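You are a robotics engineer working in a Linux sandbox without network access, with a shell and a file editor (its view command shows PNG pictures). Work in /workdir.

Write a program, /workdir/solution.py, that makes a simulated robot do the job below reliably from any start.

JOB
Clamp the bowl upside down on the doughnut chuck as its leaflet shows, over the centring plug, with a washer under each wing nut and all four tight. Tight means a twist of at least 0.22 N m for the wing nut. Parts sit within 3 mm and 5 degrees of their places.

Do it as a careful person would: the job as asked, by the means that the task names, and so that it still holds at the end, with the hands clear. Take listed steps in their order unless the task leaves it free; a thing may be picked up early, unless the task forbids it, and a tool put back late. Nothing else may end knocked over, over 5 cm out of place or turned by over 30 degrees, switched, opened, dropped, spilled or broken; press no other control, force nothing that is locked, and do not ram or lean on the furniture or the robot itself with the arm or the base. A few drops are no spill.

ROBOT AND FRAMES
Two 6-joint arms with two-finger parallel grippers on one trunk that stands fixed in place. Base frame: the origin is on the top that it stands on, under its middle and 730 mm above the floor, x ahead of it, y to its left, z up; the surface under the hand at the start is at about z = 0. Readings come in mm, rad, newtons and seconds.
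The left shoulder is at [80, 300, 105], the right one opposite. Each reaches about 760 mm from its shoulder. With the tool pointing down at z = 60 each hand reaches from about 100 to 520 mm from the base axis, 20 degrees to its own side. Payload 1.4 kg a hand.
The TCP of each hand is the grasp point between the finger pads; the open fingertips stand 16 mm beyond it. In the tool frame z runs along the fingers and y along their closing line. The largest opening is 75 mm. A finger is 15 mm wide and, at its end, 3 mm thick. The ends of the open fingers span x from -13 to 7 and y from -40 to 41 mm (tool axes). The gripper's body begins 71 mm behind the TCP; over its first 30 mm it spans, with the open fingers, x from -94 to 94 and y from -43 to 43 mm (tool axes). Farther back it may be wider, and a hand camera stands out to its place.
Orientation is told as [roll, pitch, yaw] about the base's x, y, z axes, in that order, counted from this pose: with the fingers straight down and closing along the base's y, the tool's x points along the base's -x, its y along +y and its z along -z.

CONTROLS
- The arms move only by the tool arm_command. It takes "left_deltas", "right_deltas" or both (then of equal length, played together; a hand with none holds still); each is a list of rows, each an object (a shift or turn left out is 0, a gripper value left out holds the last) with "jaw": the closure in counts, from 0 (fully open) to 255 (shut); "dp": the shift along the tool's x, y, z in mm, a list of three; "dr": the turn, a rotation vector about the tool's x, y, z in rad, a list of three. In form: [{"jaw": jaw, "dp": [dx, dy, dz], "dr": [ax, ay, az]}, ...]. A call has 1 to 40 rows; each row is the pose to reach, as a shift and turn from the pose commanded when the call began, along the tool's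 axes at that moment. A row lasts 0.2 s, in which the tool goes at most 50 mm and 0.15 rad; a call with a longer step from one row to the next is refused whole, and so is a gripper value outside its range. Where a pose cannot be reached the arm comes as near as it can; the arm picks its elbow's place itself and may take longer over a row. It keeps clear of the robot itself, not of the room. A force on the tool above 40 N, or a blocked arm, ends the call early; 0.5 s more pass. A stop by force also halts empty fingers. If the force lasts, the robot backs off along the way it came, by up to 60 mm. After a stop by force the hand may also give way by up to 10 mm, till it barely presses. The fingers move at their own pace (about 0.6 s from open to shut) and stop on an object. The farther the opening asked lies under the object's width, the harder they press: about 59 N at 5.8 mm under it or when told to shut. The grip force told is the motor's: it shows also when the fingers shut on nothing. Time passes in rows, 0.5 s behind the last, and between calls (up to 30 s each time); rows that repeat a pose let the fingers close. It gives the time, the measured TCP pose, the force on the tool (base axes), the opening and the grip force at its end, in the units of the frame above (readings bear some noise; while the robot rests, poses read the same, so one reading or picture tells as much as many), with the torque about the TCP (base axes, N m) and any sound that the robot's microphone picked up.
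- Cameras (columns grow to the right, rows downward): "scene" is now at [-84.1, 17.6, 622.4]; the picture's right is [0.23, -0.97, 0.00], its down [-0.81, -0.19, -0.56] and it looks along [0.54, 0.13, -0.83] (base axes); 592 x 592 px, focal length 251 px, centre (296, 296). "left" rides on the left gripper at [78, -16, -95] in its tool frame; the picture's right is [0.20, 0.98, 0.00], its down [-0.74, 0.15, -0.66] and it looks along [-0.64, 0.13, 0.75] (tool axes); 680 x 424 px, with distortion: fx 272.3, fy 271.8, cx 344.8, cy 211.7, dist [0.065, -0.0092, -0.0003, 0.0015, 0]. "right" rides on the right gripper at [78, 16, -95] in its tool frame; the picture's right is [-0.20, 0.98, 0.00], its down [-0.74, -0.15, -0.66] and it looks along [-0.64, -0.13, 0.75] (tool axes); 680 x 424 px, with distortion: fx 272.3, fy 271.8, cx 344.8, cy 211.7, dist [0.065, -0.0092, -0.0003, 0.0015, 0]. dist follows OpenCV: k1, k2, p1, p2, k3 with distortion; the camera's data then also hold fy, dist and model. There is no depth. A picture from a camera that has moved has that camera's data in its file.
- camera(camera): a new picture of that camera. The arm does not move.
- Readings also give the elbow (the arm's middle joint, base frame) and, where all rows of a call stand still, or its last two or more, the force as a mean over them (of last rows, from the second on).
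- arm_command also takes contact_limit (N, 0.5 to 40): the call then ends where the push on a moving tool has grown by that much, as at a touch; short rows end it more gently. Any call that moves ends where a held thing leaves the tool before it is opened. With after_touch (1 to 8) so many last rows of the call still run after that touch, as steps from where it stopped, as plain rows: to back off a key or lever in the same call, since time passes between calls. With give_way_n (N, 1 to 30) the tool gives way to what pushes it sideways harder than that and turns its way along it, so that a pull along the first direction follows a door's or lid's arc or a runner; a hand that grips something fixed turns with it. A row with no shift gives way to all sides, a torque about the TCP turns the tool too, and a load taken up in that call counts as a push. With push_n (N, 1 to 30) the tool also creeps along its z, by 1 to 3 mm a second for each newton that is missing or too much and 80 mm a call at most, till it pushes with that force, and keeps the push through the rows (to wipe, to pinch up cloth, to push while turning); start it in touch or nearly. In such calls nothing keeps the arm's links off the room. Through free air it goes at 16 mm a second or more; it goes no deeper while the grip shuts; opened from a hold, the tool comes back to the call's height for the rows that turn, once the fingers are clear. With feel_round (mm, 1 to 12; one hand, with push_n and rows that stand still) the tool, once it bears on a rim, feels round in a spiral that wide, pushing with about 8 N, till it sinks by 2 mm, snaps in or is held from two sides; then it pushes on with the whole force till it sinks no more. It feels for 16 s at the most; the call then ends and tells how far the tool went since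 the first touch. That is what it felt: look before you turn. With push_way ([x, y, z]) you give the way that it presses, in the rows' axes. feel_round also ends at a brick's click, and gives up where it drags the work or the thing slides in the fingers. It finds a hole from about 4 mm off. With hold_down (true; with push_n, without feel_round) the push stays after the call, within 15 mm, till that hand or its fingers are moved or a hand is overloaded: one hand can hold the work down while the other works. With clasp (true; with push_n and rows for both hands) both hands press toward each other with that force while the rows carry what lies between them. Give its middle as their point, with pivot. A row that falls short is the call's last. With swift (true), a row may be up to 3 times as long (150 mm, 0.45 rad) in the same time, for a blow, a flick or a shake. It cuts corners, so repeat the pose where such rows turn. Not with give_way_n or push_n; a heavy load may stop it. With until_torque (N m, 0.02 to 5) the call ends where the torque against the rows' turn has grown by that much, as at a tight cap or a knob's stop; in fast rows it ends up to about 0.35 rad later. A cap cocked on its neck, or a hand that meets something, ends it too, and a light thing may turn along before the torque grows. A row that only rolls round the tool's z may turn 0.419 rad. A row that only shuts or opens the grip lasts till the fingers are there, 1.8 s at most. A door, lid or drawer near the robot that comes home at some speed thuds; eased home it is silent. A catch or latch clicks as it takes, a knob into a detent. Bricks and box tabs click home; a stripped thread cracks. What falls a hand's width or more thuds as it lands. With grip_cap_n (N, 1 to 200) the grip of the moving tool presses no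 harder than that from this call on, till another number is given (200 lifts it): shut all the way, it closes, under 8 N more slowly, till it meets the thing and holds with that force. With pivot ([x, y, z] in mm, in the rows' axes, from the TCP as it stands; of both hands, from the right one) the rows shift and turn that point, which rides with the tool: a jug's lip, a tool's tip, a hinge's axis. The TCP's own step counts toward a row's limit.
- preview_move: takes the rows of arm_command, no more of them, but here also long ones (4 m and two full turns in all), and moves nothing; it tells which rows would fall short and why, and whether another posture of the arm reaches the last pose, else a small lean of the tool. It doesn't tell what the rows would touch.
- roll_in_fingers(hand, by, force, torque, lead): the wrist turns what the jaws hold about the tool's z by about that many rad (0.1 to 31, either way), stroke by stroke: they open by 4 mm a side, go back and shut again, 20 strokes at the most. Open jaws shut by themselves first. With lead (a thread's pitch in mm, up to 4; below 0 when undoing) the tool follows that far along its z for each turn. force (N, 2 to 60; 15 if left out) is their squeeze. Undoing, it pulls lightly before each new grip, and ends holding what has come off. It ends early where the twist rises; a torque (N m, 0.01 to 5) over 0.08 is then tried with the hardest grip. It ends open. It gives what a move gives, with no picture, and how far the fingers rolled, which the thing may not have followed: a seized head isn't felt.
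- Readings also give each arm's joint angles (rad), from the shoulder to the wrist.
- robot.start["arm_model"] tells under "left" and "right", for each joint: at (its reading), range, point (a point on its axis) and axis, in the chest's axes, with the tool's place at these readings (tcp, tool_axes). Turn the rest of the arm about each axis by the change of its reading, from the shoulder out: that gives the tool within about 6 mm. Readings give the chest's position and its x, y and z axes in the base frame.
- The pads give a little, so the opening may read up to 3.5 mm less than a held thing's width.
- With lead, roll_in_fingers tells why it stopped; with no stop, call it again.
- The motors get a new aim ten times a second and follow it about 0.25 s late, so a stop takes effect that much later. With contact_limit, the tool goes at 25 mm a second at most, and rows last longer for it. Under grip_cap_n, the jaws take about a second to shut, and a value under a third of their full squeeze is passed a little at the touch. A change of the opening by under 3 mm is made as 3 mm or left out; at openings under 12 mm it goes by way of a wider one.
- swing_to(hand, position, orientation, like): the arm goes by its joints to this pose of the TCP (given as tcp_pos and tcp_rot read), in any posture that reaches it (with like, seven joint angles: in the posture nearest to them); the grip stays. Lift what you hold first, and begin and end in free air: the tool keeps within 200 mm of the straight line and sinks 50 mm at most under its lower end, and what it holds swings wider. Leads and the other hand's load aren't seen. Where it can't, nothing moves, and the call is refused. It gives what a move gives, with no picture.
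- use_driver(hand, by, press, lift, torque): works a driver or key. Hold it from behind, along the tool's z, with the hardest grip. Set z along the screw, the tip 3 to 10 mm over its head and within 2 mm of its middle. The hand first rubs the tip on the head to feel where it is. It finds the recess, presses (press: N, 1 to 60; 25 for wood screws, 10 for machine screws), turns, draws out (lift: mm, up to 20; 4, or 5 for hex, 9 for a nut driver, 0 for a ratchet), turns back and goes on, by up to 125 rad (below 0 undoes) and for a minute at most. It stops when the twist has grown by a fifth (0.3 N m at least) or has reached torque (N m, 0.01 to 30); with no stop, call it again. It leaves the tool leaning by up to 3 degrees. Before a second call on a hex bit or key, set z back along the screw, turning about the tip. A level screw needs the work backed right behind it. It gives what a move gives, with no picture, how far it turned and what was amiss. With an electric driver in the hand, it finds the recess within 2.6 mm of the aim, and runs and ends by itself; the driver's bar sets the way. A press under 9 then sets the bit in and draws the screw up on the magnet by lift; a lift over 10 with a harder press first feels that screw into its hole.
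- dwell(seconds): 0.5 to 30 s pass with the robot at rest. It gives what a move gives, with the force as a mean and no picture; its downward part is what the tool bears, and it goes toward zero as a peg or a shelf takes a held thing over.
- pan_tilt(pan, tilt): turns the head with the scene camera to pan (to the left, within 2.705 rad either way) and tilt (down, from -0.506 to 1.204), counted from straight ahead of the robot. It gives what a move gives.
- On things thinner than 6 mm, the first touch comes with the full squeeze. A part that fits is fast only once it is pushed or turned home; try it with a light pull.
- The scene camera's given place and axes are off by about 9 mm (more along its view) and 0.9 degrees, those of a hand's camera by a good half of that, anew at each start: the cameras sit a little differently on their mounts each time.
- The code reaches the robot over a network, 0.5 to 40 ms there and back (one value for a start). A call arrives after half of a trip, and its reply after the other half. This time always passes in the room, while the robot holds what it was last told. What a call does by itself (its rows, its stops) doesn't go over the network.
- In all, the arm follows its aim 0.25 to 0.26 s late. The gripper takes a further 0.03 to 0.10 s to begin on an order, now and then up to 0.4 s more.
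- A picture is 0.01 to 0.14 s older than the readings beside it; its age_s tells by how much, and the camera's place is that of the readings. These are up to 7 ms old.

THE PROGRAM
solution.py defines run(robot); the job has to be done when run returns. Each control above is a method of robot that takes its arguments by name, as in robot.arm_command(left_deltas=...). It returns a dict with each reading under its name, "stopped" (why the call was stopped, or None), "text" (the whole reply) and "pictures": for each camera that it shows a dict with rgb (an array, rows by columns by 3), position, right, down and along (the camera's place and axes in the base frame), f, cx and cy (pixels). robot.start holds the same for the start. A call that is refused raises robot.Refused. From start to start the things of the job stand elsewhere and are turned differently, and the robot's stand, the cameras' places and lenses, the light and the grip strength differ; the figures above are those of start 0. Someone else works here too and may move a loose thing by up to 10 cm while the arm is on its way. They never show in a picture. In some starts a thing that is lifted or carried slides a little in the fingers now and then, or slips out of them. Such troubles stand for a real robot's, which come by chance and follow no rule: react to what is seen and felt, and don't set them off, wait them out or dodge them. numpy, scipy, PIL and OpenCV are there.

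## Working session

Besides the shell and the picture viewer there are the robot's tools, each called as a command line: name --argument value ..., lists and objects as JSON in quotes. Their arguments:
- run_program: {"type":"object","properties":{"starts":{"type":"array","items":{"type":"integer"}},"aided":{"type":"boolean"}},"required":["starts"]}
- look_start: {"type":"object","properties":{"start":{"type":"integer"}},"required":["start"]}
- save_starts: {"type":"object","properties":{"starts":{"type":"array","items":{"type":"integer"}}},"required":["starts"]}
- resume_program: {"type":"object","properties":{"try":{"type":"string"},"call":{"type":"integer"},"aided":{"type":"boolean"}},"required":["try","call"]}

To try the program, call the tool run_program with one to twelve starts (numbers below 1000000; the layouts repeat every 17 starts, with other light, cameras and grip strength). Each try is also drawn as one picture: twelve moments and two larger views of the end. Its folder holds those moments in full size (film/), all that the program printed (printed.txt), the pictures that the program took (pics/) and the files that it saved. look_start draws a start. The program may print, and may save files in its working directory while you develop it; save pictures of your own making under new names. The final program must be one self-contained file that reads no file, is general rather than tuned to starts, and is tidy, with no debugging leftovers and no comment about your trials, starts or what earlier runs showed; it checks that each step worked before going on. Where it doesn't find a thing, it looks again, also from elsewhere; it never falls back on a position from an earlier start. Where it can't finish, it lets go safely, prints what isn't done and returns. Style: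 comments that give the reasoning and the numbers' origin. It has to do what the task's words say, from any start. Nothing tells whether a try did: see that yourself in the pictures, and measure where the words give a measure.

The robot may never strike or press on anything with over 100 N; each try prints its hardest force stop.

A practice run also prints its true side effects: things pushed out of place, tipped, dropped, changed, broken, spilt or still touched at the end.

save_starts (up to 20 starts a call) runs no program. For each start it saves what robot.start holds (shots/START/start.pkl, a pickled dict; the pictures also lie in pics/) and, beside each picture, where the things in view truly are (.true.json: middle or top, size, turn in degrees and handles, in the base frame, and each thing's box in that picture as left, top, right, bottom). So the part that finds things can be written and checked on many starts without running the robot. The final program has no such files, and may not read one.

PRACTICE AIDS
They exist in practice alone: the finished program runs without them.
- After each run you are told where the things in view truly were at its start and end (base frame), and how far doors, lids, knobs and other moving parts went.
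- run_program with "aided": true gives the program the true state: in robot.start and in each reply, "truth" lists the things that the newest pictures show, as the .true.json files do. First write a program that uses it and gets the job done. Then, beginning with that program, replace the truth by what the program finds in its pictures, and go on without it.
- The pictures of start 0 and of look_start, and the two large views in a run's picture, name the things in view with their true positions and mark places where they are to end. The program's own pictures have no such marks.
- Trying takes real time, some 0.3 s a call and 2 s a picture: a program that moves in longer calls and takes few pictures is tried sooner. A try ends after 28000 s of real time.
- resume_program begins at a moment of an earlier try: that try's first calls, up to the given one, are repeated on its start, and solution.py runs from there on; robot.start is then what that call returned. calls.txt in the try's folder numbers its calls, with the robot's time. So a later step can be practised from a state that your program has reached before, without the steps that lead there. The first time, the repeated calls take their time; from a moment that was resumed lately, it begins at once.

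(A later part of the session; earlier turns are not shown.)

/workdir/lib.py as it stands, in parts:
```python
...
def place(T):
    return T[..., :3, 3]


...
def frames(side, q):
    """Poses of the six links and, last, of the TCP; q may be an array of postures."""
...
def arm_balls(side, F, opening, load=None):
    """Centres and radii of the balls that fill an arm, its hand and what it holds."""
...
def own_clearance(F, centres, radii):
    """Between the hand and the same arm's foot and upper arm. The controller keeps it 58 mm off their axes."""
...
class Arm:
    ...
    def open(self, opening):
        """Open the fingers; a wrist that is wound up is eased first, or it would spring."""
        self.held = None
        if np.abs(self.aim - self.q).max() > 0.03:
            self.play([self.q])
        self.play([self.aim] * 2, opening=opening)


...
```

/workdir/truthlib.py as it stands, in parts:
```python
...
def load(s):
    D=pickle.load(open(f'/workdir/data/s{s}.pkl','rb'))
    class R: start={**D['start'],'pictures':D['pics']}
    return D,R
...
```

```bash
cd /workdir; cat src/k_plan.py src/l_hands.py src/m_job.py
```

```text
# ---------------------------------------------------------------- choosing hands and grasps

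# A place to put a thing or to take it from: its poses there, how high the hand comes straight down,
# and the cost of each pose.
Stop = collections.namedtuple("Stop", "poses rise extra")
Leg = collections.namedtuple("Leg", "arm thing take grasp width opening put")  # put: None for the thing's own place
STRIDE = 15 * DEG
ROUND = rot(Z, -STRIDE * np.arange(24))  # clockwise from above, as a nut goes on
RISE = 40.0
RELAY = 2.5  # the cost of putting a thing down on the way; a lean of 30 degrees costs 0.5 at each end


def alike(kind):
    """The turns of a thing that change nothing."""
    return ROUND[::24 // kind.turns] if kind.turns else ROUND


def lowered(kind, poses, height=0.0):
    """Poses shifted so that the thing's lowest point is at that height."""
    return shift(z=height - apply(poses, kind.shape.corners)[..., Z].min(axis=-1)) @ poses


class Planner(Survey):
    """Finds the cheapest way to bring a thing to its place, if need be by putting it down and taking it anew."""

    def costs(self, arm, tools, rise, opening, but=None):
        """The cost of coming straight down to each tool pose; infinite where it cannot be done."""
        cost = np.full(tools.shape[:-2], np.inf)
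        lean = np.pi - tilt_of(tools)
        near = (lean < 88 * DEG) & (np.linalg.norm(place(tools) - place(SHOULDER[arm.side]), axis=-1) < 790)
        q = arm.posture(np.stack([tools[near], shift(z=rise) @ tools[near]]))
        room = room_left(q).min(axis=0)
        near[near] = fine = room > 0.035
        if fine.any():
            F = arm.links(q[0, fine])
            centres, radii = arm_balls(arm.side, F, np.broadcast_to(opening, near.shape)[near])
            # The fingertips may touch what they stand over; the bulkier a part, the farther it has to stay off.
            clear = distance_to(self.obstacles(arm, but), centres + 3.5 * UP) - 1.35 * radii
            bulk = clear[:, radii > 4].min(axis=1)
            # The controller often lets the hand come up to 20 mm nearer to its own arm, but that is a last resort.
            own = own_clearance(F, centres, radii)
            cost[near] = np.where((clear.min(axis=1) > 0) & (own > -20), 0.03 / room[fine] + 3 / (np.abs(bulk) + 2)
                                  + 0.3 * np.maximum(4 - own, 0) + 0.5 * (lean[near] / 0.52) ** 2, np.inf)
        return cost

    def table(self, kind, stop, grasps=None, but=None):
        """Costs by arm, pose and grasp; of all the kind's grasps, unless others are given."""
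        grip = GRIPS[kind]
        grasps, opening = (grip.grasps, grip.openings) if grasps is None else (grasps, grip.opening)
        tools = stop.poses[:, None] @ grasps
        return np.array([self.costs(arm, tools, stop.rise, opening, but) + np.reshape(stop.extra, (-1, 1))
                         for arm in self.arms.values()])

    def free_spots(self, kind, count):
        """Roomy spots on the bench. The top is convex, so it lies under all that is between the things and the robot's feet."""
        known = [place(thing.guess)[:2] for thing in self.calibration.spans if isinstance(thing, Thing) and thing.sights]
        bounds = ConvexHull(known + [place(T)[:2] for T in SHOULDER.values()]).equations
        spots = np.array(list(itertools.product(range(130, 640, 20), range(-500, 501, 20), [0.0])))
        room = np.minimum.reduce([distance_to(self.obstacles(top=False), spots + 5 * UP),
                                  20 - (spots[:, :2] @ bounds[:, :2].T + bounds[:, 2]).max(axis=1) + kind.shape.radius,
                                  *[np.linalg.norm(spots - place(T) * [1, 1, 0], axis=1) - 130 for T in SHOULDER.values()]])
        merit, chosen = np.minimum(room - kind.shape.radius, 70) - 0.08 * np.abs(spots[:, Y]), []
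        merit[room < kind.shape.radius + 10] = -np.inf
        while len(chosen) < count and merit.max() > -np.inf:
            chosen.append(spots[np.argmax(merit)])
            merit[np.linalg.norm(spots - chosen[-1], axis=1) < (70 if kind.small else 45)] = -np.inf
        return chosen

    def hubs(self, kind, count):
        """Ways to rest a thing on the bench, as pairs of stops: to put it there, and to take it again."""
        pairs = []
        for spot in self.free_spots(kind, count):
            for turn in kind.headings(2 * STRIDE):
                upright = shift(*spot) @ turn @ alike(kind)
                if kind is WASHER:  # the fingertips may stand out below it
                    pairs.append([Stop(shift(z=4) @ upright, RISE, 0), Stop(upright, RISE, 0)])
                    continue
                if kind is not NUT:
                    pairs.append([Stop(upright, RISE, 0)] * 2)
                    continue
                # No hand can turn a nut by the 96 degrees from lying to standing without meeting the
                # bench, but a nut that is let go up to 24 degrees askew falls back on its foot.
                tilts = np.repeat([-24, -16, -8, 0, 8, 16, 24], 2) * DEG
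                askew = lowered(NUT, np.tile(upright, (7, 1, 1)) @ rot(X, tilts))
                pairs.append([Stop(askew, RISE, 8 * tilts ** 2), Stop(upright, RISE, 0)])
                pairs += [[Stop(shift(*spot) @ turn @ rest @ alike(NUT), RISE, 0)] * 2 for rest in NUT.rests[:2]]
        return pairs

    def plan(self, things, goal_costs):
        """The first leg of the cheapest way for one of these things. goal_costs are by arm and grasp."""
        kind = things[0].kind
        grip, arms = GRIPS[kind], list(self.arms.values())
        # Pads that close on the flat ends of a lying nut's boss turn it square, so they may come askew.
        skews = (0, 20, -20) if kind is NUT else (0,)
        turns = np.concatenate([alike(kind) @ shift(z=6) @ rot(Y, skew * DEG) @ shift(z=-6) for skew in skews])
        takes = np.array([self.table(kind, Stop(thing.pose @ turns, RISE, 0), but=thing) for thing in things])
        takes[:, :, len(alike(kind)):] += np.where(grip.widths == BOSS, 1, np.inf)
        for count in (0, 8, 40):
            hubs = self.hubs(kind, count)
            onward = goal_costs[None]
            if hubs:
                puts = [self.table(kind, put) for put, _ in hubs]
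                down = np.array([table.min(axis=1) for table in puts])
                up = np.array([(table if put is take else self.table(kind, take)).min(axis=1)
                               for table, (put, take) in zip(puts, hubs)])
                for _ in range(3):
                    value = RELAY + (up + onward.min(axis=0) + grip.costs).min(axis=(1, 2))
                    onward = np.vstack([goal_costs[None], down + value[:, None, None]])
            total = takes + onward.min(axis=0)[:, None] + grip.costs
            which, a, turn, g = np.unravel_index(np.argmin(total), total.shape)
            if total.min() < (np.inf if count else 2 * RELAY):
                hub = np.argmin(onward[:, a, g]) - 1
                put = None if hub < 0 else hubs[hub][0].poses[np.argmin(puts[hub][a, :, g])]
                return Leg(arms[a], things[which], turns[turn], grip.grasps[g], grip.widths[g], grip.openings[g], put)
        raise Setback(f"no way to bring the {kind.name} to its place")


# ---------------------------------------------------------------- taking and putting

class Hands(Planner):
    """Takes things up and puts them down, by what the hand's own camera shows just before."""

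    def local(self, shot, thing):
        """A thing's pose as the arm will meet it: the arm's remaining error is the same for this picture."""
        return self.camera(shot) @ shot.fits[thing].pose if thing in shot.fits else thing.pose

    def approach(self, arm, tool, rise, opening=None):
        self.travel(arm, arm.posture(shift(z=rise) @ tool), opening)

    def rise(self, arm, height):
        """Straight up, and where the wrist runs out of travel, leaning."""
        q = arm.posture(between(arm.pose, shift(z=height) @ arm.pose, 4))
        q = q[np.isfinite(q).all(axis=1)]
        if len(q):
            arm.follow(q)

    def holding(self, arm):
        return arm.held is not None and abs(arm.width - arm.held_width) < 0.25 * arm.held_width

    def check_hold(self, arm):
        if not self.holding(arm):
            raise Setback(f"the {arm.held.name} has slipped from the fingers")

    def pick(self, leg):
        arm, thing, kind = leg.arm, self.renew(leg.thing), leg.thing.kind
        for last in (False, True):
            self.approach(arm, thing.pose @ leg.take @ leg.grasp, RISE, leg.opening)
            shot = self.look(arm)
            if last or (thing in shot.fits and self.calibration.doubt(thing) < 1.5):
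                break
            # It is gone, or dim from this side, or seen too flat. A look from above tells.
            if not self.check(thing, len(thing.sights) + 1):
                raise Setback(f"the {kind.name} is not where it was")
        pose = self.local(shot, thing) @ leg.take
        tool = pose @ leg.grasp
        tips = (0, 0, TIP)
        arm.glide(shift(z=12) @ tool)
        arm.settle(shift(z=12) @ tool, tips, within=1.0, tries=5)
        # Fingers that have to come that near the bench are set on it: the joints are soft enough for that.
        lowest = apply(tool, [(x, 0, TIP) for x in (-FINGER_EDGE, FINGER_EDGE)])[:, Z].min() - self.floor_under(thing.middle)
        arm.glide(shift(z=-lowest - 2) @ tool if lowest < 2 else tool, stride=4)
        if lowest >= 2:
            arm.settle(tool, tips, within=1.5, height=0.9, angle=0.03, tries=3)
        arm.shut(GRIPS[kind].squeeze)
        self.things.remove(thing)
        # The pads centre the thing and square it; where it lies along them stays as it was.
        arm.held, arm.hold, arm.held_width = kind, inv(leg.grasp), arm.width
        arm.hold[[X, Z], 3] = (inv(arm.pose) @ pose)[[X, Z], 3]
        if abs(arm.width - leg.width) > 3.5:
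            arm.open(leg.opening)
            self.rise(arm, RISE)
            self.make_sure(kind, pose)
            raise Setback(f"the fingers closed to {arm.held_width:.0f} mm on the {kind.name}")
        self.rise(arm, RISE)
        self.check_hold(arm)

    def make_sure(self, kind, pose):
        """Enter a thing that should be near a pose, and make sure of it."""
        thing = self.enter(kind, pose, kind.spread(3, 0.15) * [1, 1, 3, 3, 3, 1])
        return thing if self.check(thing) else None

    def look_in_hand(self, arm):
        """Take a picture, and find in it how the held thing lies in the fingers; it may have slid."""
        shot = self.look(arm)
        tool, hand = inv(shot.eye.on_tool(arm.errors)), shot.robot[0]
        # It can swivel about the line between the pads, and slide along them.
        lever = np.eye(6)
        lever[:3, 3:] = np.cross(np.eye(3), place(arm.hold) - (0, 0, 10)).T
        root = turned(tool) @ lever * [1.2, 0.4, 1.2, 0.025, 0.05, 0.025]
        fits = [shot.view.locate(arm.held, [tool @ arm.hold], wide ** 2 * root @ root.T, [hand], self.rng, tries)
                for wide, tries in ((1, 2), (3, 6))]
        if None not in fits:
            fit = fits[1] if fits[1].support > fits[0].support + 0.06 else fits[0]
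            if fit.support > 0.3:
                arm.hold = inv(tool) @ fit.pose
        return shot

    def let_go(self, arm, opening, rise=RISE):
        arm.open(opening)
        self.rise(arm, rise)

    def set_down(self, arm, pose):
        """Rest the held thing on the bench."""
        kind = arm.held
        self.approach(arm, pose @ inv(arm.hold), RISE)
        self.check_hold(arm)
        self.look_in_hand(arm)
        tool = pose @ inv(arm.hold)
        arm.glide(shift(z=6) @ tool)
        arm.glide(shift(z=-2) @ tool, stride=3)
        pose = arm.pose @ arm.hold
        self.let_go(arm, min(arm.width + 15, OPEN))
        # It settles in the nearest of its ways to rest.
        rests = kind.rests[:2] + kind.rests[-1:] if kind is NUT else [np.eye(4)]
        rest = max(rests, key=lambda rest: rest[Z, :3] @ pose[Z, :3])
        pose = shift(*place(pose)[:2]) @ rot(Z, heading(pose[:3, X])) @ shift(*place(rest) * [-1, -1, 0]) @ rest
        thing = self.enter(kind, pose, (3, 3, 0.5, 0.03, 0.03, 0.15) if kind is NUT else kind.spread(3, 0.1))
        self.look(arm)
        self.check(thing, 2 if kind is NUT else 1)

    def set_aside(self, arm):
        """Put down a thing that lies badly in the fingers, as nearly upright as they can."""
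        kind = arm.held
        tools = pointing(STRIDE * np.arange(24)[:, None], np.arange(-35, 66, 2.5) * DEG).reshape(-1, 4, 4)
        poses = lowered(kind, tools @ arm.hold)
        poses[:, :2, 3] = 0
        poses[:, Z, 3] += np.maximum(3 - apply(poses @ inv(arm.hold), FINGER_BALLS[:, :3])[..., Z].min(axis=1), 0)
        poses = np.concatenate([shift(*spot) @ poses for spot in self.free_spots(kind, 12)] or [poses[:0]])
        costs = self.costs(arm, poses @ inv(arm.hold), RISE, arm.width + 15) + (kind is not NUT) * 30 * tilt_of(poses)
        if np.isinf(costs).all():
            raise Setback(f"no room to put the {kind.name} down")
        self.set_down(arm, poses[np.argmin(costs)])

    def fetch(self, kind, goal_costs):
        """Get a thing of this kind into the hand that can bring it to its place, and return that arm."""
        for _ in range(5):
            self.take_stock()
            leg = self.plan([thing for thing in self.all_of(kind) if not thing.done], goal_costs)
            self.pick(leg)
            if leg.put is None:
                return leg.arm
            self.set_down(leg.arm, leg.put)
        raise Setback(f"the {kind.name} does not come to rest as it should")


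# ---------------------------------------------------------------- the job

# Heights of a part's underside over the bench: where it would first touch if it were off its place,
# and where it is let go. The ring is let go early, because the inner finger would meet the bowl.
TOUCH = {PLUG: 58.5, BOWL: 57.0, RING: STUD_TOP, WASHER: STUD_TOP, NUT: STUD_TOP}
RELEASE = {PLUG: CHUCK_TOP - 1, BOWL: CHUCK_TOP - 1, RING: RING_SEAT + 6, WASHER: RING_SEAT + RING_THICKNESS + 5, NUT: STUD_TOP}
HOME = {PLUG: CHUCK_TOP, BOWL: CHUCK_TOP, RING: RING_SEAT, WASHER: RING_SEAT + RING_THICKNESS}
OVER_STUDS = STUD_TOP + 16
# A hole finds its stud from about a millimetre off, so further tries are spread that far apart: along
# the camera's line of sight, where it errs most, and across it.
PECKS = [(0, 0)] + [(way * along, way * across) for along, across in ((0, 0), (1.5, 0), (3, 0), (0.7, 1.4), (-1, 1.4), (2.5, 1.4), (-2.7, 1.4))
                    for way in (1, -1)][1:]


class Job(Hands):
    @property
    def chuck(self):
        return self.all_of(CHUCK)[0]

    def goal(self, kind, at):
        """The stop over the chuck's middle or over one of its studs."""
        poses = self.chuck.pose @ shift(at[X], at[Y], RELEASE[kind]) @ (ROUND if kind is NUT else alike(kind))
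        return Stop(poses, OVER_STUDS - RELEASE[kind], 0)

    def goal_costs(self, kind, at, grasps=None):
        """By arm, pose and grasp. The more the tool leans, the flatter its camera sees the place."""
        lean = np.pi - tilt_of(GRIPS[kind].grasps if grasps is None else grasps)
        costs = self.table(kind, self.goal(kind, at), grasps) + (0.8 if kind.small else 0.2) * (lean / 0.52) ** 3
        if kind is NUT:
            strides = free_strides(costs)
            costs = np.where(strides >= 3, costs + 0.4 * (12 - strides), np.inf)
        return costs

    def bring_over(self, kind, at):
        """Fetch a part and hold it over its place. Returns the arm and the part's turn about the upright there."""
        arm = self.fetch(kind, self.goal_costs(kind, at).min(axis=1))
        costs = self.goal_costs(kind, at, inv(arm.hold)[None])[self.number(arm), :, 0]
        if np.isinf(costs).all():
            raise Setback(f"the {kind.name} lies badly in the fingers")
        goal = self.goal(kind, at)
        pose = goal.poses[np.argmin(costs)]
        self.approach(arm, pose @ inv(arm.hold), goal.rise)
        return arm, level(inv(self.chuck.pose) @ pose) @ shift(z=-RELEASE[kind])

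    def misjudged(self, shot, point):
        """How far off its true place the arm that took this picture will meet a point near the chuck."""
        anchor = next((thing for thing in self.all_of(RING) if thing.done), self.chuck)
        return apply(self.local(shot, anchor) @ inv(anchor.pose), [point])[0] - point

    def aim(self, arm, on_chuck, peck):
        """Look, and bring the held part to just over its place. Returns that place at the bench's height."""
        self.check_hold(arm)
        shot = self.look_in_hand(arm)
        point = place(self.chuck.pose @ on_chuck) + TOUCH[arm.held] * UP
        aside = rot(Z, heading(point - place(self.camera(shot))))[:3, :2] @ peck
        target = shift(*self.misjudged(shot, point) + aside) @ self.chuck.pose @ on_chuck
        above = shift(z=TOUCH[arm.held] + 4) @ target @ inv(arm.hold)
        if np.isinf(self.costs(arm, above[None], 0, arm.width))[0]:
            raise Setback(f"the {arm.held.name} has slid too far in the fingers")
        arm.glide(above)
        arm.settle(above, place(arm.hold), within=0.5 if arm.held.small else 0.7)
        return target

    def lower(self, arm, target, height):
        """Lower the held part to a height, and tell by how much it stays above it."""
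        arm.glide(shift(z=height) @ target @ inv(arm.hold), stride=3)
        return place(inv(target) @ arm.pose @ arm.hold)[Z] - height

    def sits(self, kind, at):
        """Is a part of this kind in that place, well within the job's 3 mm and 5 degrees? Then it is done."""
        for thing in self.all_of(kind):
            off = place(inv(self.chuck.pose) @ thing.pose) - at - HOME[kind] * UP
            if np.linalg.norm(off[:2]) < 2.5 and abs(off[Z]) < (5 if kind is WASHER else 2.5) and tilt_of(thing.pose) < 5 * DEG:
                thing.done = True
                return True
        return False

    def seat(self, kind, at=(0, 0, 0)):
        self.take_stock()
        if self.sits(kind, at):
            return
        arm, on_chuck = self.bring_over(kind, at)
        for peck in PECKS:
            target = self.aim(arm, on_chuck, peck)
            # A part that is held up pushes the soft arm back by about a millimetre a newton. Friction can
            # hide 3 mm of that, so a firmer push has to bear out the light one.
            if self.lower(arm, target, TOUCH[kind] - 6) < 3.5 and self.lower(arm, target, min(RELEASE[kind], TOUCH[kind] - 12)) < 6.5:
                break
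            arm.glide(shift(z=TOUCH[kind] + 14) @ target @ inv(arm.hold))
        else:
            raise Setback(f"the {kind.name} does not go on")
        self.let_go(arm, arm.width + (7 if kind is RING else 12), OVER_STUDS - RELEASE[kind] + 5)
        thing = self.enter(kind, shift(z=HOME[kind]) @ self.chuck.pose @ on_chuck, (2, 2, 3, 0.03, 0.03, 0.01 if kind.turns else 1e-3))
        self.look(arm)
        self.check(thing, 2)
        if not self.sits(kind, at):
            raise Setback(f"the {kind.name} is not in its place")


def free_strides(costs):
    """For each turn of a nut (the second axis), how many strides it can go on from there, half a turn at most."""
    return np.cumprod([np.roll(np.isfinite(costs), -k, axis=1) for k in range(13)], axis=0).sum(axis=0) - 1
```

```bash
cd /workdir; cat src/n_nuts.py src/o_run.py harness.py dev_full.py t31.py
```

```text
# ---------------------------------------------------------------- the nuts

NUT_SEAT = RING_SEAT + RING_THICKNESS + WASHER_THICKNESS
# The job asks for 0.22 N m. The wrist's own friction reads as 0.1, so this is about 0.4 on the nut.
TIGHT = 0.5
# A nut can be held with the hand turned on by so many strides from the grip across the wing tips. From 5 to 7
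# the pads lie on the boss, and at 7 a wing lies on a pad as well, so that nothing can slip. At 8 and 9 the
# closing fingers push the nut on until it lies as at 7, which is too rough for a nut that is nearly tight.
# These are the costs in strides, for spinning a nut and for feeling its twist.
HOLDS = np.tile([[2, np.inf, np.inf, np.inf, np.inf, 2, 1.5, 1, 0, 1, np.inf, np.inf],
                 [14, np.inf, np.inf, np.inf, np.inf, 7, 5, 0, 9, 12, np.inf, np.inf]], 2)
PUSHED = np.maximum(np.arange(24) % 12 - 7, 0)


def screwed(pose, angle):
    """A nut's pose after so many rad clockwise."""
    return pose @ rot(Z, -angle) @ shift(z=-PITCH * angle / (2 * np.pi))


class Clamping(Job):
    """Starts the nuts and turns them stroke by stroke, as far each time as the wrist can follow."""

    def nut_on(self, at):
        for nut in self.all_of(NUT):
            if np.linalg.norm((place(inv(self.chuck.pose) @ nut.pose) - at)[:2]) < 5 and nut.pose[Z, 3] > NUT_SEAT - 5:
                nut.done = True
                return nut
        return None

    def on_stud(self, at, pose):
        """The pose on that stud's axis with the same height and heading."""
        return shift(*apply(self.chuck.pose, [at])[0, :2], pose[Z, 3]) @ rot(Z, heading(pose[:3, X]))

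    def turn(self, arm, pose, angle, press=0.0, **options):
        """Turn the tool about a nut's axis. The arm gives about a millimetre a newton, so it presses by aiming lower."""
        way = screwed(pose, np.linspace(0, angle, int(abs(angle) / 0.13) + 2)[1:])
        arm.follow(arm.posture(shift(z=-press) @ way @ inv(arm.hold)), **options)
        return way[-1]

    def start_nut(self, at):
        """Set a nut on a stud and turn it under a light push, until a pull shows that the thread has taken it."""
        arm, on_chuck = self.bring_over(NUT, at)
        stop = Stop(shift(z=STUD_TOP) @ self.chuck.pose @ on_chuck @ ROUND, 6, 0)
        angle = STRIDE * free_strides(self.table(NUT, stop, inv(arm.hold)[None]))[self.number(arm), 0, 0]
        for peck in PECKS:
            target = self.aim(arm, on_chuck, peck)
            try:
                self.lower(arm, target, STUD_TOP - 6)
                pose = self.turn(arm, shift(z=STUD_TOP - 2) @ target, angle, press=4)
                height = place(arm.pose @ arm.hold)[Z]
                arm.glide(shift(z=7) @ pose @ inv(arm.hold), stride=3)
                if place(arm.pose @ arm.hold)[Z] < height + 3.5:
                    arm.glide(pose @ inv(arm.hold), stride=3)
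                    break
            except Setback:
                # It may be on the thread by now, so it must not be carried off. A look will tell.
                pose = self.on_stud(at, arm.pose @ arm.hold)
                break
            arm.glide(shift(z=14) @ pose @ inv(arm.hold))
            self.turn(arm, shift(z=14) @ pose, -angle)
        else:
            raise Setback("the wing nut does not take the thread")
        self.let_go(arm, GRIPS[NUT].opening, OVER_STUDS + 12 - pose[Z, 3])
        nut = self.enter(NUT, pose, (1, 1, 2, 0.02, 0.02, 0.15))
        self.look(arm)
        if not self.check(nut):
            raise Setback("the wing nut has not stayed on its stud")

    def ways_to_turn(self, nut, pose, feeling):
        """Costs, free strides and merits of holding a nut, each by arm, turn of the hand and lean."""
        costs = self.table(NUT, Stop(pose @ ROUND, OVER_STUDS + 12 - pose[Z, 3], 0), FROM_ABOVE, nut)
        strides = free_strides(costs)
        return costs, strides, np.where(strides > 0, np.minimum(strides + PUSHED[:, None], 12) - costs - HOLDS[int(feeling), :, None], -np.inf)

    def reach_nut(self, nut, at, feeling):
        """Bring open fingers round a nut from above. Returns the arm, the nut's pose as it meets it, and the way to hold it."""
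        if self.calibration.doubt_of_turn(nut) > 0.2 and not self.check(nut, len(nut.sights) + 1):
            raise Setback("the wing nut is not on its stud")
        for _ in range(3):
            pose = self.on_stud(at, nut.pose)
            merits = self.ways_to_turn(nut, pose, feeling)[2]
            if np.isinf(merits.max()):
                raise Setback("no hand can turn the wing nut on")
            number, turn, lean = np.unravel_index(np.argmax(merits), merits.shape)
            arm = list(self.arms.values())[number]
            self.approach(arm, pose @ ROUND[turn] @ FROM_ABOVE[lean], OVER_STUDS + 12 - pose[Z, 3], GRIPS[NUT].opening)
            shot = self.look(arm)
            if abs(heading((inv(pose) @ nut.pose)[:3, X])) < 0.12:
                break
        pose = shift(*self.misjudged(shot, place(pose)) + (nut.pose - pose)[Z, 3] * UP) @ pose
        arm.hold = inv(ROUND[turn] @ FROM_ABOVE[lean])
        arm.glide(pose @ inv(arm.hold), stride=6)
        arm.settle(pose @ inv(arm.hold), (0, 0, TIP), within=1.5, height=1.5, angle=0.03, tries=3)
        return arm, pose, turn, lean

    def swing_back(self, arm, nut, pose, turn, lean, feeling):
        """Turn the open fingers back for the next stroke, unless coming anew from above gains much. Returns the hand's new turn."""
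        costs, _, merits = self.ways_to_turn(nut, pose, feeling)
        turns = (turn - np.arange(16)) % 24
        free = np.cumprod(np.isfinite(costs[self.number(arm), turns[1:], lean]))
        options = np.where(np.r_[1, free], merits[self.number(arm), turns, lean], -np.inf)
        back = np.argmax(options)
        if options[back] <= merits.max() - 4:
            return None
        self.turn(arm, pose, -back * STRIDE)
        return turns[back]

    def stroke(self, arm, pose, angle, feeling):
        """Turn a nut that is held. Returns its pose, how far it went and whether it is tight."""
        if not feeling:
            return self.turn(arm, pose, angle, until_torque=TIGHT), angle, False
        # Against a tight nut the twist grows by 0.06 N m a degree, and by a third of that as a nut comes to bear.
        done, step = 0.0, 4 * DEG
        while done < angle - 1e-6:
            step = min(step, angle - done)
            pose, done = self.turn(arm, pose, step), done + step
            # Both measures are noisy, and the joints' lag reads a little higher than the motors' torque.
            twist = min(arm.twist, -arm.exerted(place(arm.hold))[3] - 0.07)
            if twist > TIGHT:
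                return pose, done, True
            step = min(2 * step, 20 * DEG) if twist < 0.2 else 4 * DEG
        return pose, done, False

    def drive(self, at, angle, feeling):
        """Turn a nut on by an angle or, feeling its twist, until it is tight. Returns how far it went and whether it is."""
        nut, done, tight = self.nut_on(at), 0.0, False
        while done < angle - 1e-6 and not tight:
            arm, pose, turn, lean = self.reach_nut(nut, at, feeling)
            start, doubt = pose, 1.0
            try:
                while turn is not None:
                    strides = self.ways_to_turn(nut, pose, feeling)[1][self.number(arm), turn, lean]
                    width = arm.shut(55)
                    if width < BOSS - 3 or (width > SPAN - 3) != (turn % 12 == 0):
                        raise Setback(f"the fingers closed to {width:.0f} mm on the wing nut")
                    pose, done, turn = screwed(pose, PUSHED[turn] * STRIDE), done + PUSHED[turn] * STRIDE, turn - PUSHED[turn]
                    arm.hold = inv(ROUND[turn] @ FROM_ABOVE[lean])
                    strides = np.clip(strides, 1, 12 - PUSHED[8] * (not feeling))
                    pose, part, tight = self.stroke(arm, pose, np.clip(angle - done, 0.05, strides * STRIDE), feeling)
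                    arm.open(GRIPS[NUT].opening)
                    if tight:
                        # Under that twist the wrist gives, and pads on the boss slip until a wing catches.
                        lost = 0.08 + STRIDE * (turn % 12 > 0) * (7 - turn % 12)
                        pose, part = screwed(pose, -lost), part - lost
                    done += part
                    turn = None if tight or done > angle - 1e-6 else self.swing_back(arm, nut, pose, turn, lean, feeling)
                doubt = 0.4 if BOSS + 4 < width < SPAN - 3 else 0.1
            finally:
                self.revise(nut, self.on_stud(at, nut.pose @ inv(start) @ pose), (0.5, 0.5, 0.4 + doubt / 2, 0.01, 0.01, doubt))
            self.rise(arm, OVER_STUDS + 12 - pose[Z, 3])
            self.look(arm)
        return done, tight

    def run_down(self, at):
        """Put a nut on a stud and spin it down to just over its washer. The ring rocks on the bowl, so none may go first."""
        for _ in range(5):
            if self.nut_on(at) is None:
                self.start_nut(at)
            nut = self.nut_on(at)
            if nut is None or not self.check(nut):
                raise Setback("the wing nut is not on its stud")
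            left = nut.pose[Z, 3] - NUT_SEAT - 1.5
            if left < 0.8:
                return
            self.drive(at, left / PITCH * 2 * np.pi, False)
        raise Setback("the wing nut does not go down")

    def pull_up(self, at):
        if self.nut_on(at) is None:
            self.run_down(at)
        return self.drive(at, np.pi, True)

    def tighten(self):
        """Crosswise, half a turn at most at a time, until a whole round finds every nut tight already."""
        firm = 0
        for at in [STUDS[k] for k in (0, 2, 1, 3)] * 12:
            angle, tight = self.persist(self.pull_up, at)
            firm = firm + 1 if tight and angle < 20 * DEG else int(tight)
            if firm == 4:
                return
        raise Setback("the wing nuts do not get tight")


# ---------------------------------------------------------------- seeing it through

class Worker(Clamping):
    def free_hands(self):
        """After a setback: put down what is still held, and lift the open fingers clear."""
        for arm in self.arms.values():
            if self.holding(arm):
                self.set_aside(arm)
            elif np.abs(arm.q - PARKED).max() > 0.1:
                if arm.held is not None:
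                    self.note_loss(arm.held, place(arm.pose @ arm.hold))
                self.let_go(arm, min(arm.width + 12, OPEN), 25)

    def persist(self, step, *arguments):
        """Do a step, and begin it anew after each setback."""
        for count in range(8):
            try:
                if count:
                    self.free_hands()
                return step(*arguments)
            except (Setback, self.robot.Refused, np.linalg.LinAlgError) as setback:
                reason = setback
        raise Setback(reason)

    def withdraw(self):
        for arm in self.arms.values():
            self.park(arm)

    def steps(self):
        """What is to be done, in the leaflet's order."""
        return ([("finding the chuck", self.overview)]
                + [(f"calibrating the {side} arm", self.calibrate, arm) for side, arm in self.arms.items()]
                + [(f"fitting the {kind.name}", self.seat, kind) for kind in (PLUG, BOWL, RING)]
                + [(f"fitting washer {k}", self.seat, WASHER, at) for k, at in enumerate(STUDS, 1)]
                + [(f"fitting wing nut {k}", self.run_down, at) for k, at in enumerate(STUDS, 1)]
                + [("tightening the wing nuts", self.tighten), ("taking the hands away", self.withdraw)])


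def run(robot):
    worker = Worker(robot)
    steps = worker.steps()
    try:
        while steps:
            worker.persist(*steps[0][1:])
            steps.pop(0)
        print("The bowl is clamped and all four wing nuts are tight.")
    except Setback as setback:
        print(f"Stopped: {setback}. Not done: {', '.join(step[0] for step in steps)}.")
        for step in (worker.free_hands, worker.withdraw):
            with contextlib.suppress(Setback):
                worker.persist(step)
"""Development wrapper: counts calls, checkpoints state, draws fits, compares with the truth."""
import types,sys,os,time,pickle,io,traceback; sys.path.insert(0,'/workdir')
import lib; from vis import *
cv2.setNumThreads(1)
NAMED={k:v for k,v in vars(lib).items() if isinstance(v,Kind)}
class Rec:
    def __init__(s,robot,n=0): s._r=robot;s.start=robot.start;s.n=n;s.last=robot.start;s.Refused=robot.Refused;s.truth=[];s.pic=None;s.t=0
    def __getattr__(s,name):
        if name.startswith('_'): raise AttributeError
        def f(**k):
            if s.n>LIMIT: raise SystemError('too many calls')
            r=getattr(s._r,name)(**k);s.n+=1;s.t=r.get('time_s',s.t)
            if 'left_tcp_pos' in r: s.last=r
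            if name=='camera': s.pic=r['pictures'][k['camera']];s.truth=r.get('truth',[])
            x=[l for l in r['text'].split('\n') if l and not l.startswith(('left_','right_','chest','head','time_s','stops so')) and 'joints allow' not in l]
            if name!='camera' and x: log('  >',x,r.get('left_joint angles'),r.get('right_joint angles'))
            return r
        return f
RB=None; QUIET=False; LIMIT=2200
def log(*a):
    with open('log.txt','a') as f: print(RB.n if RB else '',*a,file=f)
def say(*a): log(*a); print(RB.n,*a)
class Pk(pickle.Pickler):
    def persistent_id(s,o):
        if isinstance(o,Rec): return 'robot'
        if isinstance(o,Kind): return next(k for k,v in NAMED.items() if v is o)
        if o is FLAT: return 'FLAT'
def save(job,path):
    with open(path,'wb') as f: Pk(f).dump(job)
def restore(path,robot=None):
    class U(pickle.Unpickler):
        def persistent_load(s,i): return robot if i=='robot' else getattr(lib,i)
    return U(open(path,'rb')).load()
def centre(t): return apply(t.pose,[[0,0,next((h for k,h in KINDS.values() if k is t.kind),0)]])[0]
def versus(t,truth):
    c=[u for u in truth if KINDS.get(u['name'],(0,))[0] is t.kind]
    if not c: return None
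    u=min(c,key=lambda u:np.linalg.norm(centre(t)-u['centre'])); return centre(t)-u['centre'],u
def wrapm(cls,name,before=None,after=None):
    f=getattr(cls,name)
    def g(s,*a,**k):
        if before: before(s,*a,**k)
        r=f(s,*a,**k)
        if after: after(s,r,*a,**k)
        return r
    setattr(cls,name,g)
def hook(robot,n=0):
    global RB; RB=Rec(robot,n); os.makedirs('st',exist_ok=True)
    def shot_before(s,arm=None): s._state=None
    def looked(s,shot,arm=None):
        im=bgr(RB.pic,2)
        for t in s.things:
            if t in shot.fits: draw(im,shot.view,t.kind,shot.fits[t].pose,s.blockers(shot,t),sc=2,n=300)
            elif t.misses: draw(im,shot.view,t.kind,inv(s.camera(shot))@t.pose,s.blockers(shot,t),(0,0,255),sc=2,n=100)
        cv2.imwrite(f'st/{RB.n:04d}.jpg',im[::-1,::-1] if arm else im,[1,80])
        log('look',shot.eye.name,*[f'{t.kind.name[:5]} {f.merit:.2f}' for t,f in shot.fits.items()],'| miss',*[t.kind.name[:5] for t in s.things if t.misses])
    wrapm(Survey,'look',after=looked)
    def preshoot(s,arm=None): pickle.dump(None,io.BytesIO()); save(s,'st/tmp.pkl')
    def shotdone(s,shot,arm=None): os.rename('st/tmp.pkl',f'st/{RB.n:04d}.pkl'); pickle.dump((pack(RB.pic),RB.truth),open(f'st/{RB.n:04d}.pic','wb'))
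    wrapm(Lookout,'shoot',preshoot,shotdone)
    wrapm(Survey,'adopt',after=lambda s,t,shot,kind,fit:log('adopt',kind.name,f'{fit.merit:.2f}',centre(t)))
    wrapm(Survey,'lose',before=lambda s,t:say('lose',t.kind.name,centre(t)))
    wrapm(Survey,'find',before=lambda s,k:log('find',k.name))
    wrapm(Survey,'search_further',before=lambda s,k:log('search',k.name))
    wrapm(Survey,'look_closely',before=lambda s,k,p,*a:log('close look',k.name,place(p)))
    def P(T): return f'{place(T)} lean {180-tilt_of(T)/DEG:.0f}'
    def planned(s,leg,things,g): log('plan',leg.arm.side,leg.thing.kind.name,P(leg.thing.pose@leg.take@leg.grasp),'w',leg.width,'->',None if leg.put is None else (P(leg.put@leg.grasp),f'tilt {tilt_of(leg.put)/DEG:.0f}'))
    wrapm(Planner,'plan',after=planned)
    wrapm(Arm,'shut',after=lambda a,r,f:log('shut',r,a.squeeze,P(a.pose)))
    wrapm(Arm,'settle',before=lambda a,*x,**k:setattr(a,'_n',RB.n),after=lambda a,r,*x,**k:log(f'settle {r:.2f} in {RB.n-a._n}'))
    def inhand(s,shot,arm):
        d=gap(arm._h,arm.hold); u=types.SimpleNamespace(kind=arm.held,pose=arm.pose@arm.hold); v=versus(u,RB.truth)
        log('in hand',d[:3],d[3:]/DEG,'vs truth',v and v[0]); path=f'st/{RB.n:04d}.jpg'; im=np.ascontiguousarray(cv2.imread(path)[::-1,::-1])
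        draw(im,shot.view,arm.held,inv(shot.eye.on_tool(arm.errors))@arm.hold,shot.robot[:1],(255,255,0),2,300); cv2.imwrite(path,im[::-1,::-1],[1,80])
    wrapm(Hands,'look_in_hand',before=lambda s,a:setattr(a,'_h',a.hold.copy()),after=inhand)
    wrapm(Job,'lower',after=lambda s,r,a,t,h:log(f'lower to {h} stays {r:.1f}',a.exerted(place(a.hold))))
    def seated(s,r,kind,at=0):
        t=s.things[-1]; v=versus(t,RB.truth); say('seated',kind.name,place(inv(s.chuck.pose)@t.pose),f'tilt {tilt_of(t.pose)/DEG:.1f}',v and (v[0],v[1]['tilt']))
    wrapm(Job,'seat',after=seated)
    def driven(s,r,at,angle,feeling):
        n=s.nut_on(at); v=n and versus(n,RB.truth); (log if not feeling or QUIET else say)('drive',STUDS.index(at),f'{angle/DEG:.0f} -> {r[0]/DEG:.0f}',r[1],n and f'z {n.pose[2,3]:.1f} yaw {heading(n.pose[:3,0])/DEG:.0f} seen {len(n.sights)}',v and (v[1]['centre'][2],v[1]['yaw']))
    wrapm(Clamping,'drive',after=driven)
    wrapm(Clamping,'stroke',after=lambda s,r,a,p,angle,f:log(f'stroke {a.side} {angle/DEG:.0f} -> {r[1]/DEG:.0f} z {r[0][2,3]:.1f} twist {a.twist:.2f} {-a.exerted(place(a.hold))[3]:.2f} w {a.width}'))
    wrapm(Clamping,'reach_nut',after=lambda s,r,*a:log('reach',r[0].side,'turn',r[2],'lean',LEANS[r[3]]))
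    return RB
class Replay:
    """Stands in for the robot at a stored shot."""
    def __init__(s,run,n): s.pic,s.truth=pickle.load(open(f'/workdir/runs/{run}/st/{n:04d}.pic','rb')); s.pic=unpack(s.pic)
    def camera(s,camera): return {'pictures':{camera:s.pic}}
def at_shot(run,n):
    r=Replay(run,n); j=restore(f'/workdir/runs/{run}/st/{n:04d}.pkl',r); out=[a for a in j.arms.values() if np.abs(a.q-PARKED).max()>.1]
    return j,(out[0] if out and r.pic['rgb'].shape[0]!=592 else None),r
def mark(j,tag=''): save(j,f'st/mark{RB.n}.pkl'); say('MARK',tag,f'robot {RB.t:.0f}s')
def go(j,first=0,last=99):
    """Runs the job's steps with a mark after each."""
    for k,(name,*step) in list(enumerate(j.steps()))[first:last]:
        t=time.process_time()
        try: j.persist(*step)
        except Exception: say('FAILED',k,name,traceback.format_exc()[-500:]); return False
        save(j,f'st/mark{RB.n}.pkl'); log('MARK next',k+1,'after',name,f'robot {RB.t:.0f}s cpu {time.process_time()-t:.0f}s')
    say(f'FINISHED robot {RB.t:.0f}s cpu {time.process_time():.0f}s'); return True
def resume(robot,run,n):
    rb=hook(robot,n); j=restore(f'/workdir/runs/{run}/st/mark{n}.pkl',rb); l,r=j.arms.values(); l.other,r.other=r,l; return j
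_init=Setback.__init__
def _si(s,*a): _init(s,*a); RB and say('SETBACK',str(a[0])[:90])
Setback.__init__=_si
PLAYS=[]
def _pb(a,postures,*x,**k): a._b=(a.q.copy(),a.aim.copy())
def _pa(a,r,postures,*x,**k):
    if RB: pickle.dump((RB.n,a.side,*a._b,np.array(postures)[-2:],a.aim.copy(),a.q.copy(),a.strain(a.q),sys._getframe(2).f_code.co_name),open('plays.pkl','ab'))
wrapm(Arm,'play',_pb,_pa)
def plays(run):
    f=open(f'/workdir/runs/{run}/plays.pkl','rb'); out=[]
    while f.peek(1): out.append(pickle.load(f))
    return out
import sys; sys.path.insert(0,'/workdir')
from harness import *
import harness; harness.QUIET=True
def run(robot): go(Worker(hook(robot)))
from lib import *
import pickle,re,collections
D=sum((pickle.load(open(f'runs/039_start{s}/self.pkl','rb')) for s in (22,25)),[])
B=[];G=[];cnt=collections.Counter()
for side,o,way,t in D:
    m=re.search(r"row ([\d, ]+) \(row (\d+): ([^;]*); short by ([\d.]+) mm and ([\d.]+)",t)
    if not m: cnt['free']+=1; G.append((side,o,way[-1])); continue
    k=int(m[2])-1
    if k<10: cnt['early']+=1; continue
    cnt[m[3][:25]]+=1
    if 'body' in m[3]: B.append((side,o,way[k],float(m[4]),float(m[5])))
print(cnt); print(np.percentile([b[3] for b in B],[0,10,50,90,100]),np.percentile([b[4] for b in B],[0,10,50,90,100]))
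pickle.dump((B,G),open('data/self3.pkl','wb'))
import cv2
# plot the camera centre and fingertip of boundary samples relative to the own foot
im=np.full((700,1400,3),255,np.uint8)
for side,o,q,d,ang in B:
    F=frames(side,q); c,r=arm_balls(side,F,o); nl=sum(map(len,LINK_BALLS.values())); c,r=c[nl:],r[nl:]
    S=place(SHOULDER[side]); m=1 if side=='right' else -1
    dm=np.hypot(c[:,0],c[:,1])-r; df=np.hypot(*(c-S)[:,:2].T)-r
    if dm.min()<df.min(): k=dm.argmin(); p=c[k]*[1,m,1]; p[:2]*=dm[k]/(dm[k]+r[k]); off=700
    else: k=df.argmin(); p=(c[k]-S*[1,1,0])*[1,m,1]; p[:2]*=df[k]/(df[k]+r[k]); off=0
    col=(0,0,255) if r[k]==20 else (0,160,0) if r[k]==15 else (255,0,0)
    cv2.circle(im,(int(off+200-p[1]*1.5),int(200-p[0]*1.5)),2,col,-1); cv2.circle(im,(int(off+420+np.hypot(*p[:2])*2),int(690-p[2]*1.8)),2,col,-1)
for off in (0,700):
    for R in (50,100): cv2.circle(im,(off+200,200),int(R*1.5),(180,180,180),1); cv2.line(im,(off+420+2*R,0),(off+420+2*R,700),(180,180,180))
    for z in (0,100,200,300): cv2.line(im,(off+420,int(690-z*1.8)),(off+690,int(690-z*1.8)),(180,180,180))
cv2.imwrite('view/c.png',im)
```

```bash
cd /workdir; cat > t32.py <<'EOF'
from lib import *
import pickle,sys
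from scipy.optimize import least_squares
np.set_printoptions(precision=1,suppress=True,linewidth=170)
B,G=pickle.load(open('data/self3.pkl','rb'))
def prep(L):
    F=np.array([frames(s,q) for s,o,q,*_ in L]); o=np.array([l[1] for l in L],float); m=np.array([1. if l[0]=='right' else -1 for l in L])
    return F,o,m
FB,oB,mB=prep(B); FG,oG,mG=prep(G); short=np.array([b[3] for b in B])
print(len(B),np.percentile(short,[0,10,50,90,100]),np.unique(oB),(mB>0).sum())
def cl(L):
    out=[]
    for s,o,q,*_ in L:
        F=frames(s,q); out.append(own_clearance(F,*arm_balls(s,F,o)))
    return np.array(out)
a,b=cl(B),cl(G)
print('B',np.percentile(a,[0,1,5,25,50,75,95,99,100])); print('G',np.percentile(b,[0,1,5,25,50]))
q=np.array([b[2] for b in B]); print(np.percentile(q,[0,5,50,95,100],axis=0))
print(np.percentile(place(FB[:,6])[:,2],[0,5,25,50,75,95,100]))
EOF
python3 t32.py; ls runs/039_start22; cat solution.py | head -60
```

```text
1433 [3. 3. 4. 6. 7.] [15. 36. 52. 75.] 709
B [-38.4 -34.3 -29.  -18.2 -10.1   9.  113.2 185.2 234.1]
G [-27.  -24.1 -17.4  -0.6  12.7]
[[-2.5 -1.2  1.5 -0.2 -0.9 -2. ]
 [-1.8 -0.9  2.1  0.5 -0.6 -1.8]
 [ 0.  -0.5  2.5  1.1 -0.   0. ]
 [ 1.9  0.2  2.8  1.4  0.6  1.7]
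 [ 2.4  0.7  3.   1.5  0.9  2. ]]
[ 12.9  17.1  25.3  36.   46.7  99.2 148.9]
calls.txt
film
film.png
pics
printed.txt
self.pkl
solution.py
import sys,re; sys.path.insert(0,'/workdir')
from harness import *
def run(robot):
    j=Job(robot); out=[]; rng=np.random.default_rng(int(abs(robot.start['left_tcp_pos'][0])*10))
    for a in j.arms.values(): a.follow([np.r_[a.q[0],PARKED[1:]],PARKED])
    for opening in (75,52,36,15):
      for side,a in j.arms.items():
        a.open(opening); S=place(SHOULDER[side])*[1,1,0]; n=0
        while n<190:
            mast=rng.random()<.25; C=np.zeros(3) if mast else S
            ang=rng.uniform(-1.6,1.6) if mast else rng.uniform(-2.3,2.3); d=np.array([np.cos(ang),np.sin(ang),0]); z=rng.choice([rng.uniform(10,50),rng.uniform(10,260)])
            R=rng.uniform(50,230); O=pointing(rng.uniform(-np.pi,np.pi),rng.uniform(-35,55)*DEG,rng.normal(0,.1))
            P=C+d*(R+np.arange(31,-1,-1)[:,None]*3)+z*UP; q=inverse(side,shift(*P.T)@O); ok=room_left(q)>0.02
            m=int(np.cumprod(ok).sum())
            if m<15: continue
            F=frames(side,q[:m]); c,r=arm_balls(side,F,opening); own=np.minimum(own_clearance(F,c,r),(distance_to([drum(55,0,700)],c)-r).min(1))
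            if (c[...,2]-r).min()<-3 or own[0]<5 or own[-1]>25: continue
            way=np.vstack([np.linspace(a.aim,q[0],9)[1:],q[:m]]); steps=step_of(inv(forward(side,a.aim))@forward(side,way))
            try: t=robot.preview_move(**{side+'_deltas':[{'dp':s[:3].tolist(),'dr':s[3:].tolist()} for s in steps]})['text']
            except robot.Refused as e: continue
            out.append((side,opening,way,t)); n+=1
    pickle.dump(out,open('self.pkl','wb'))
```

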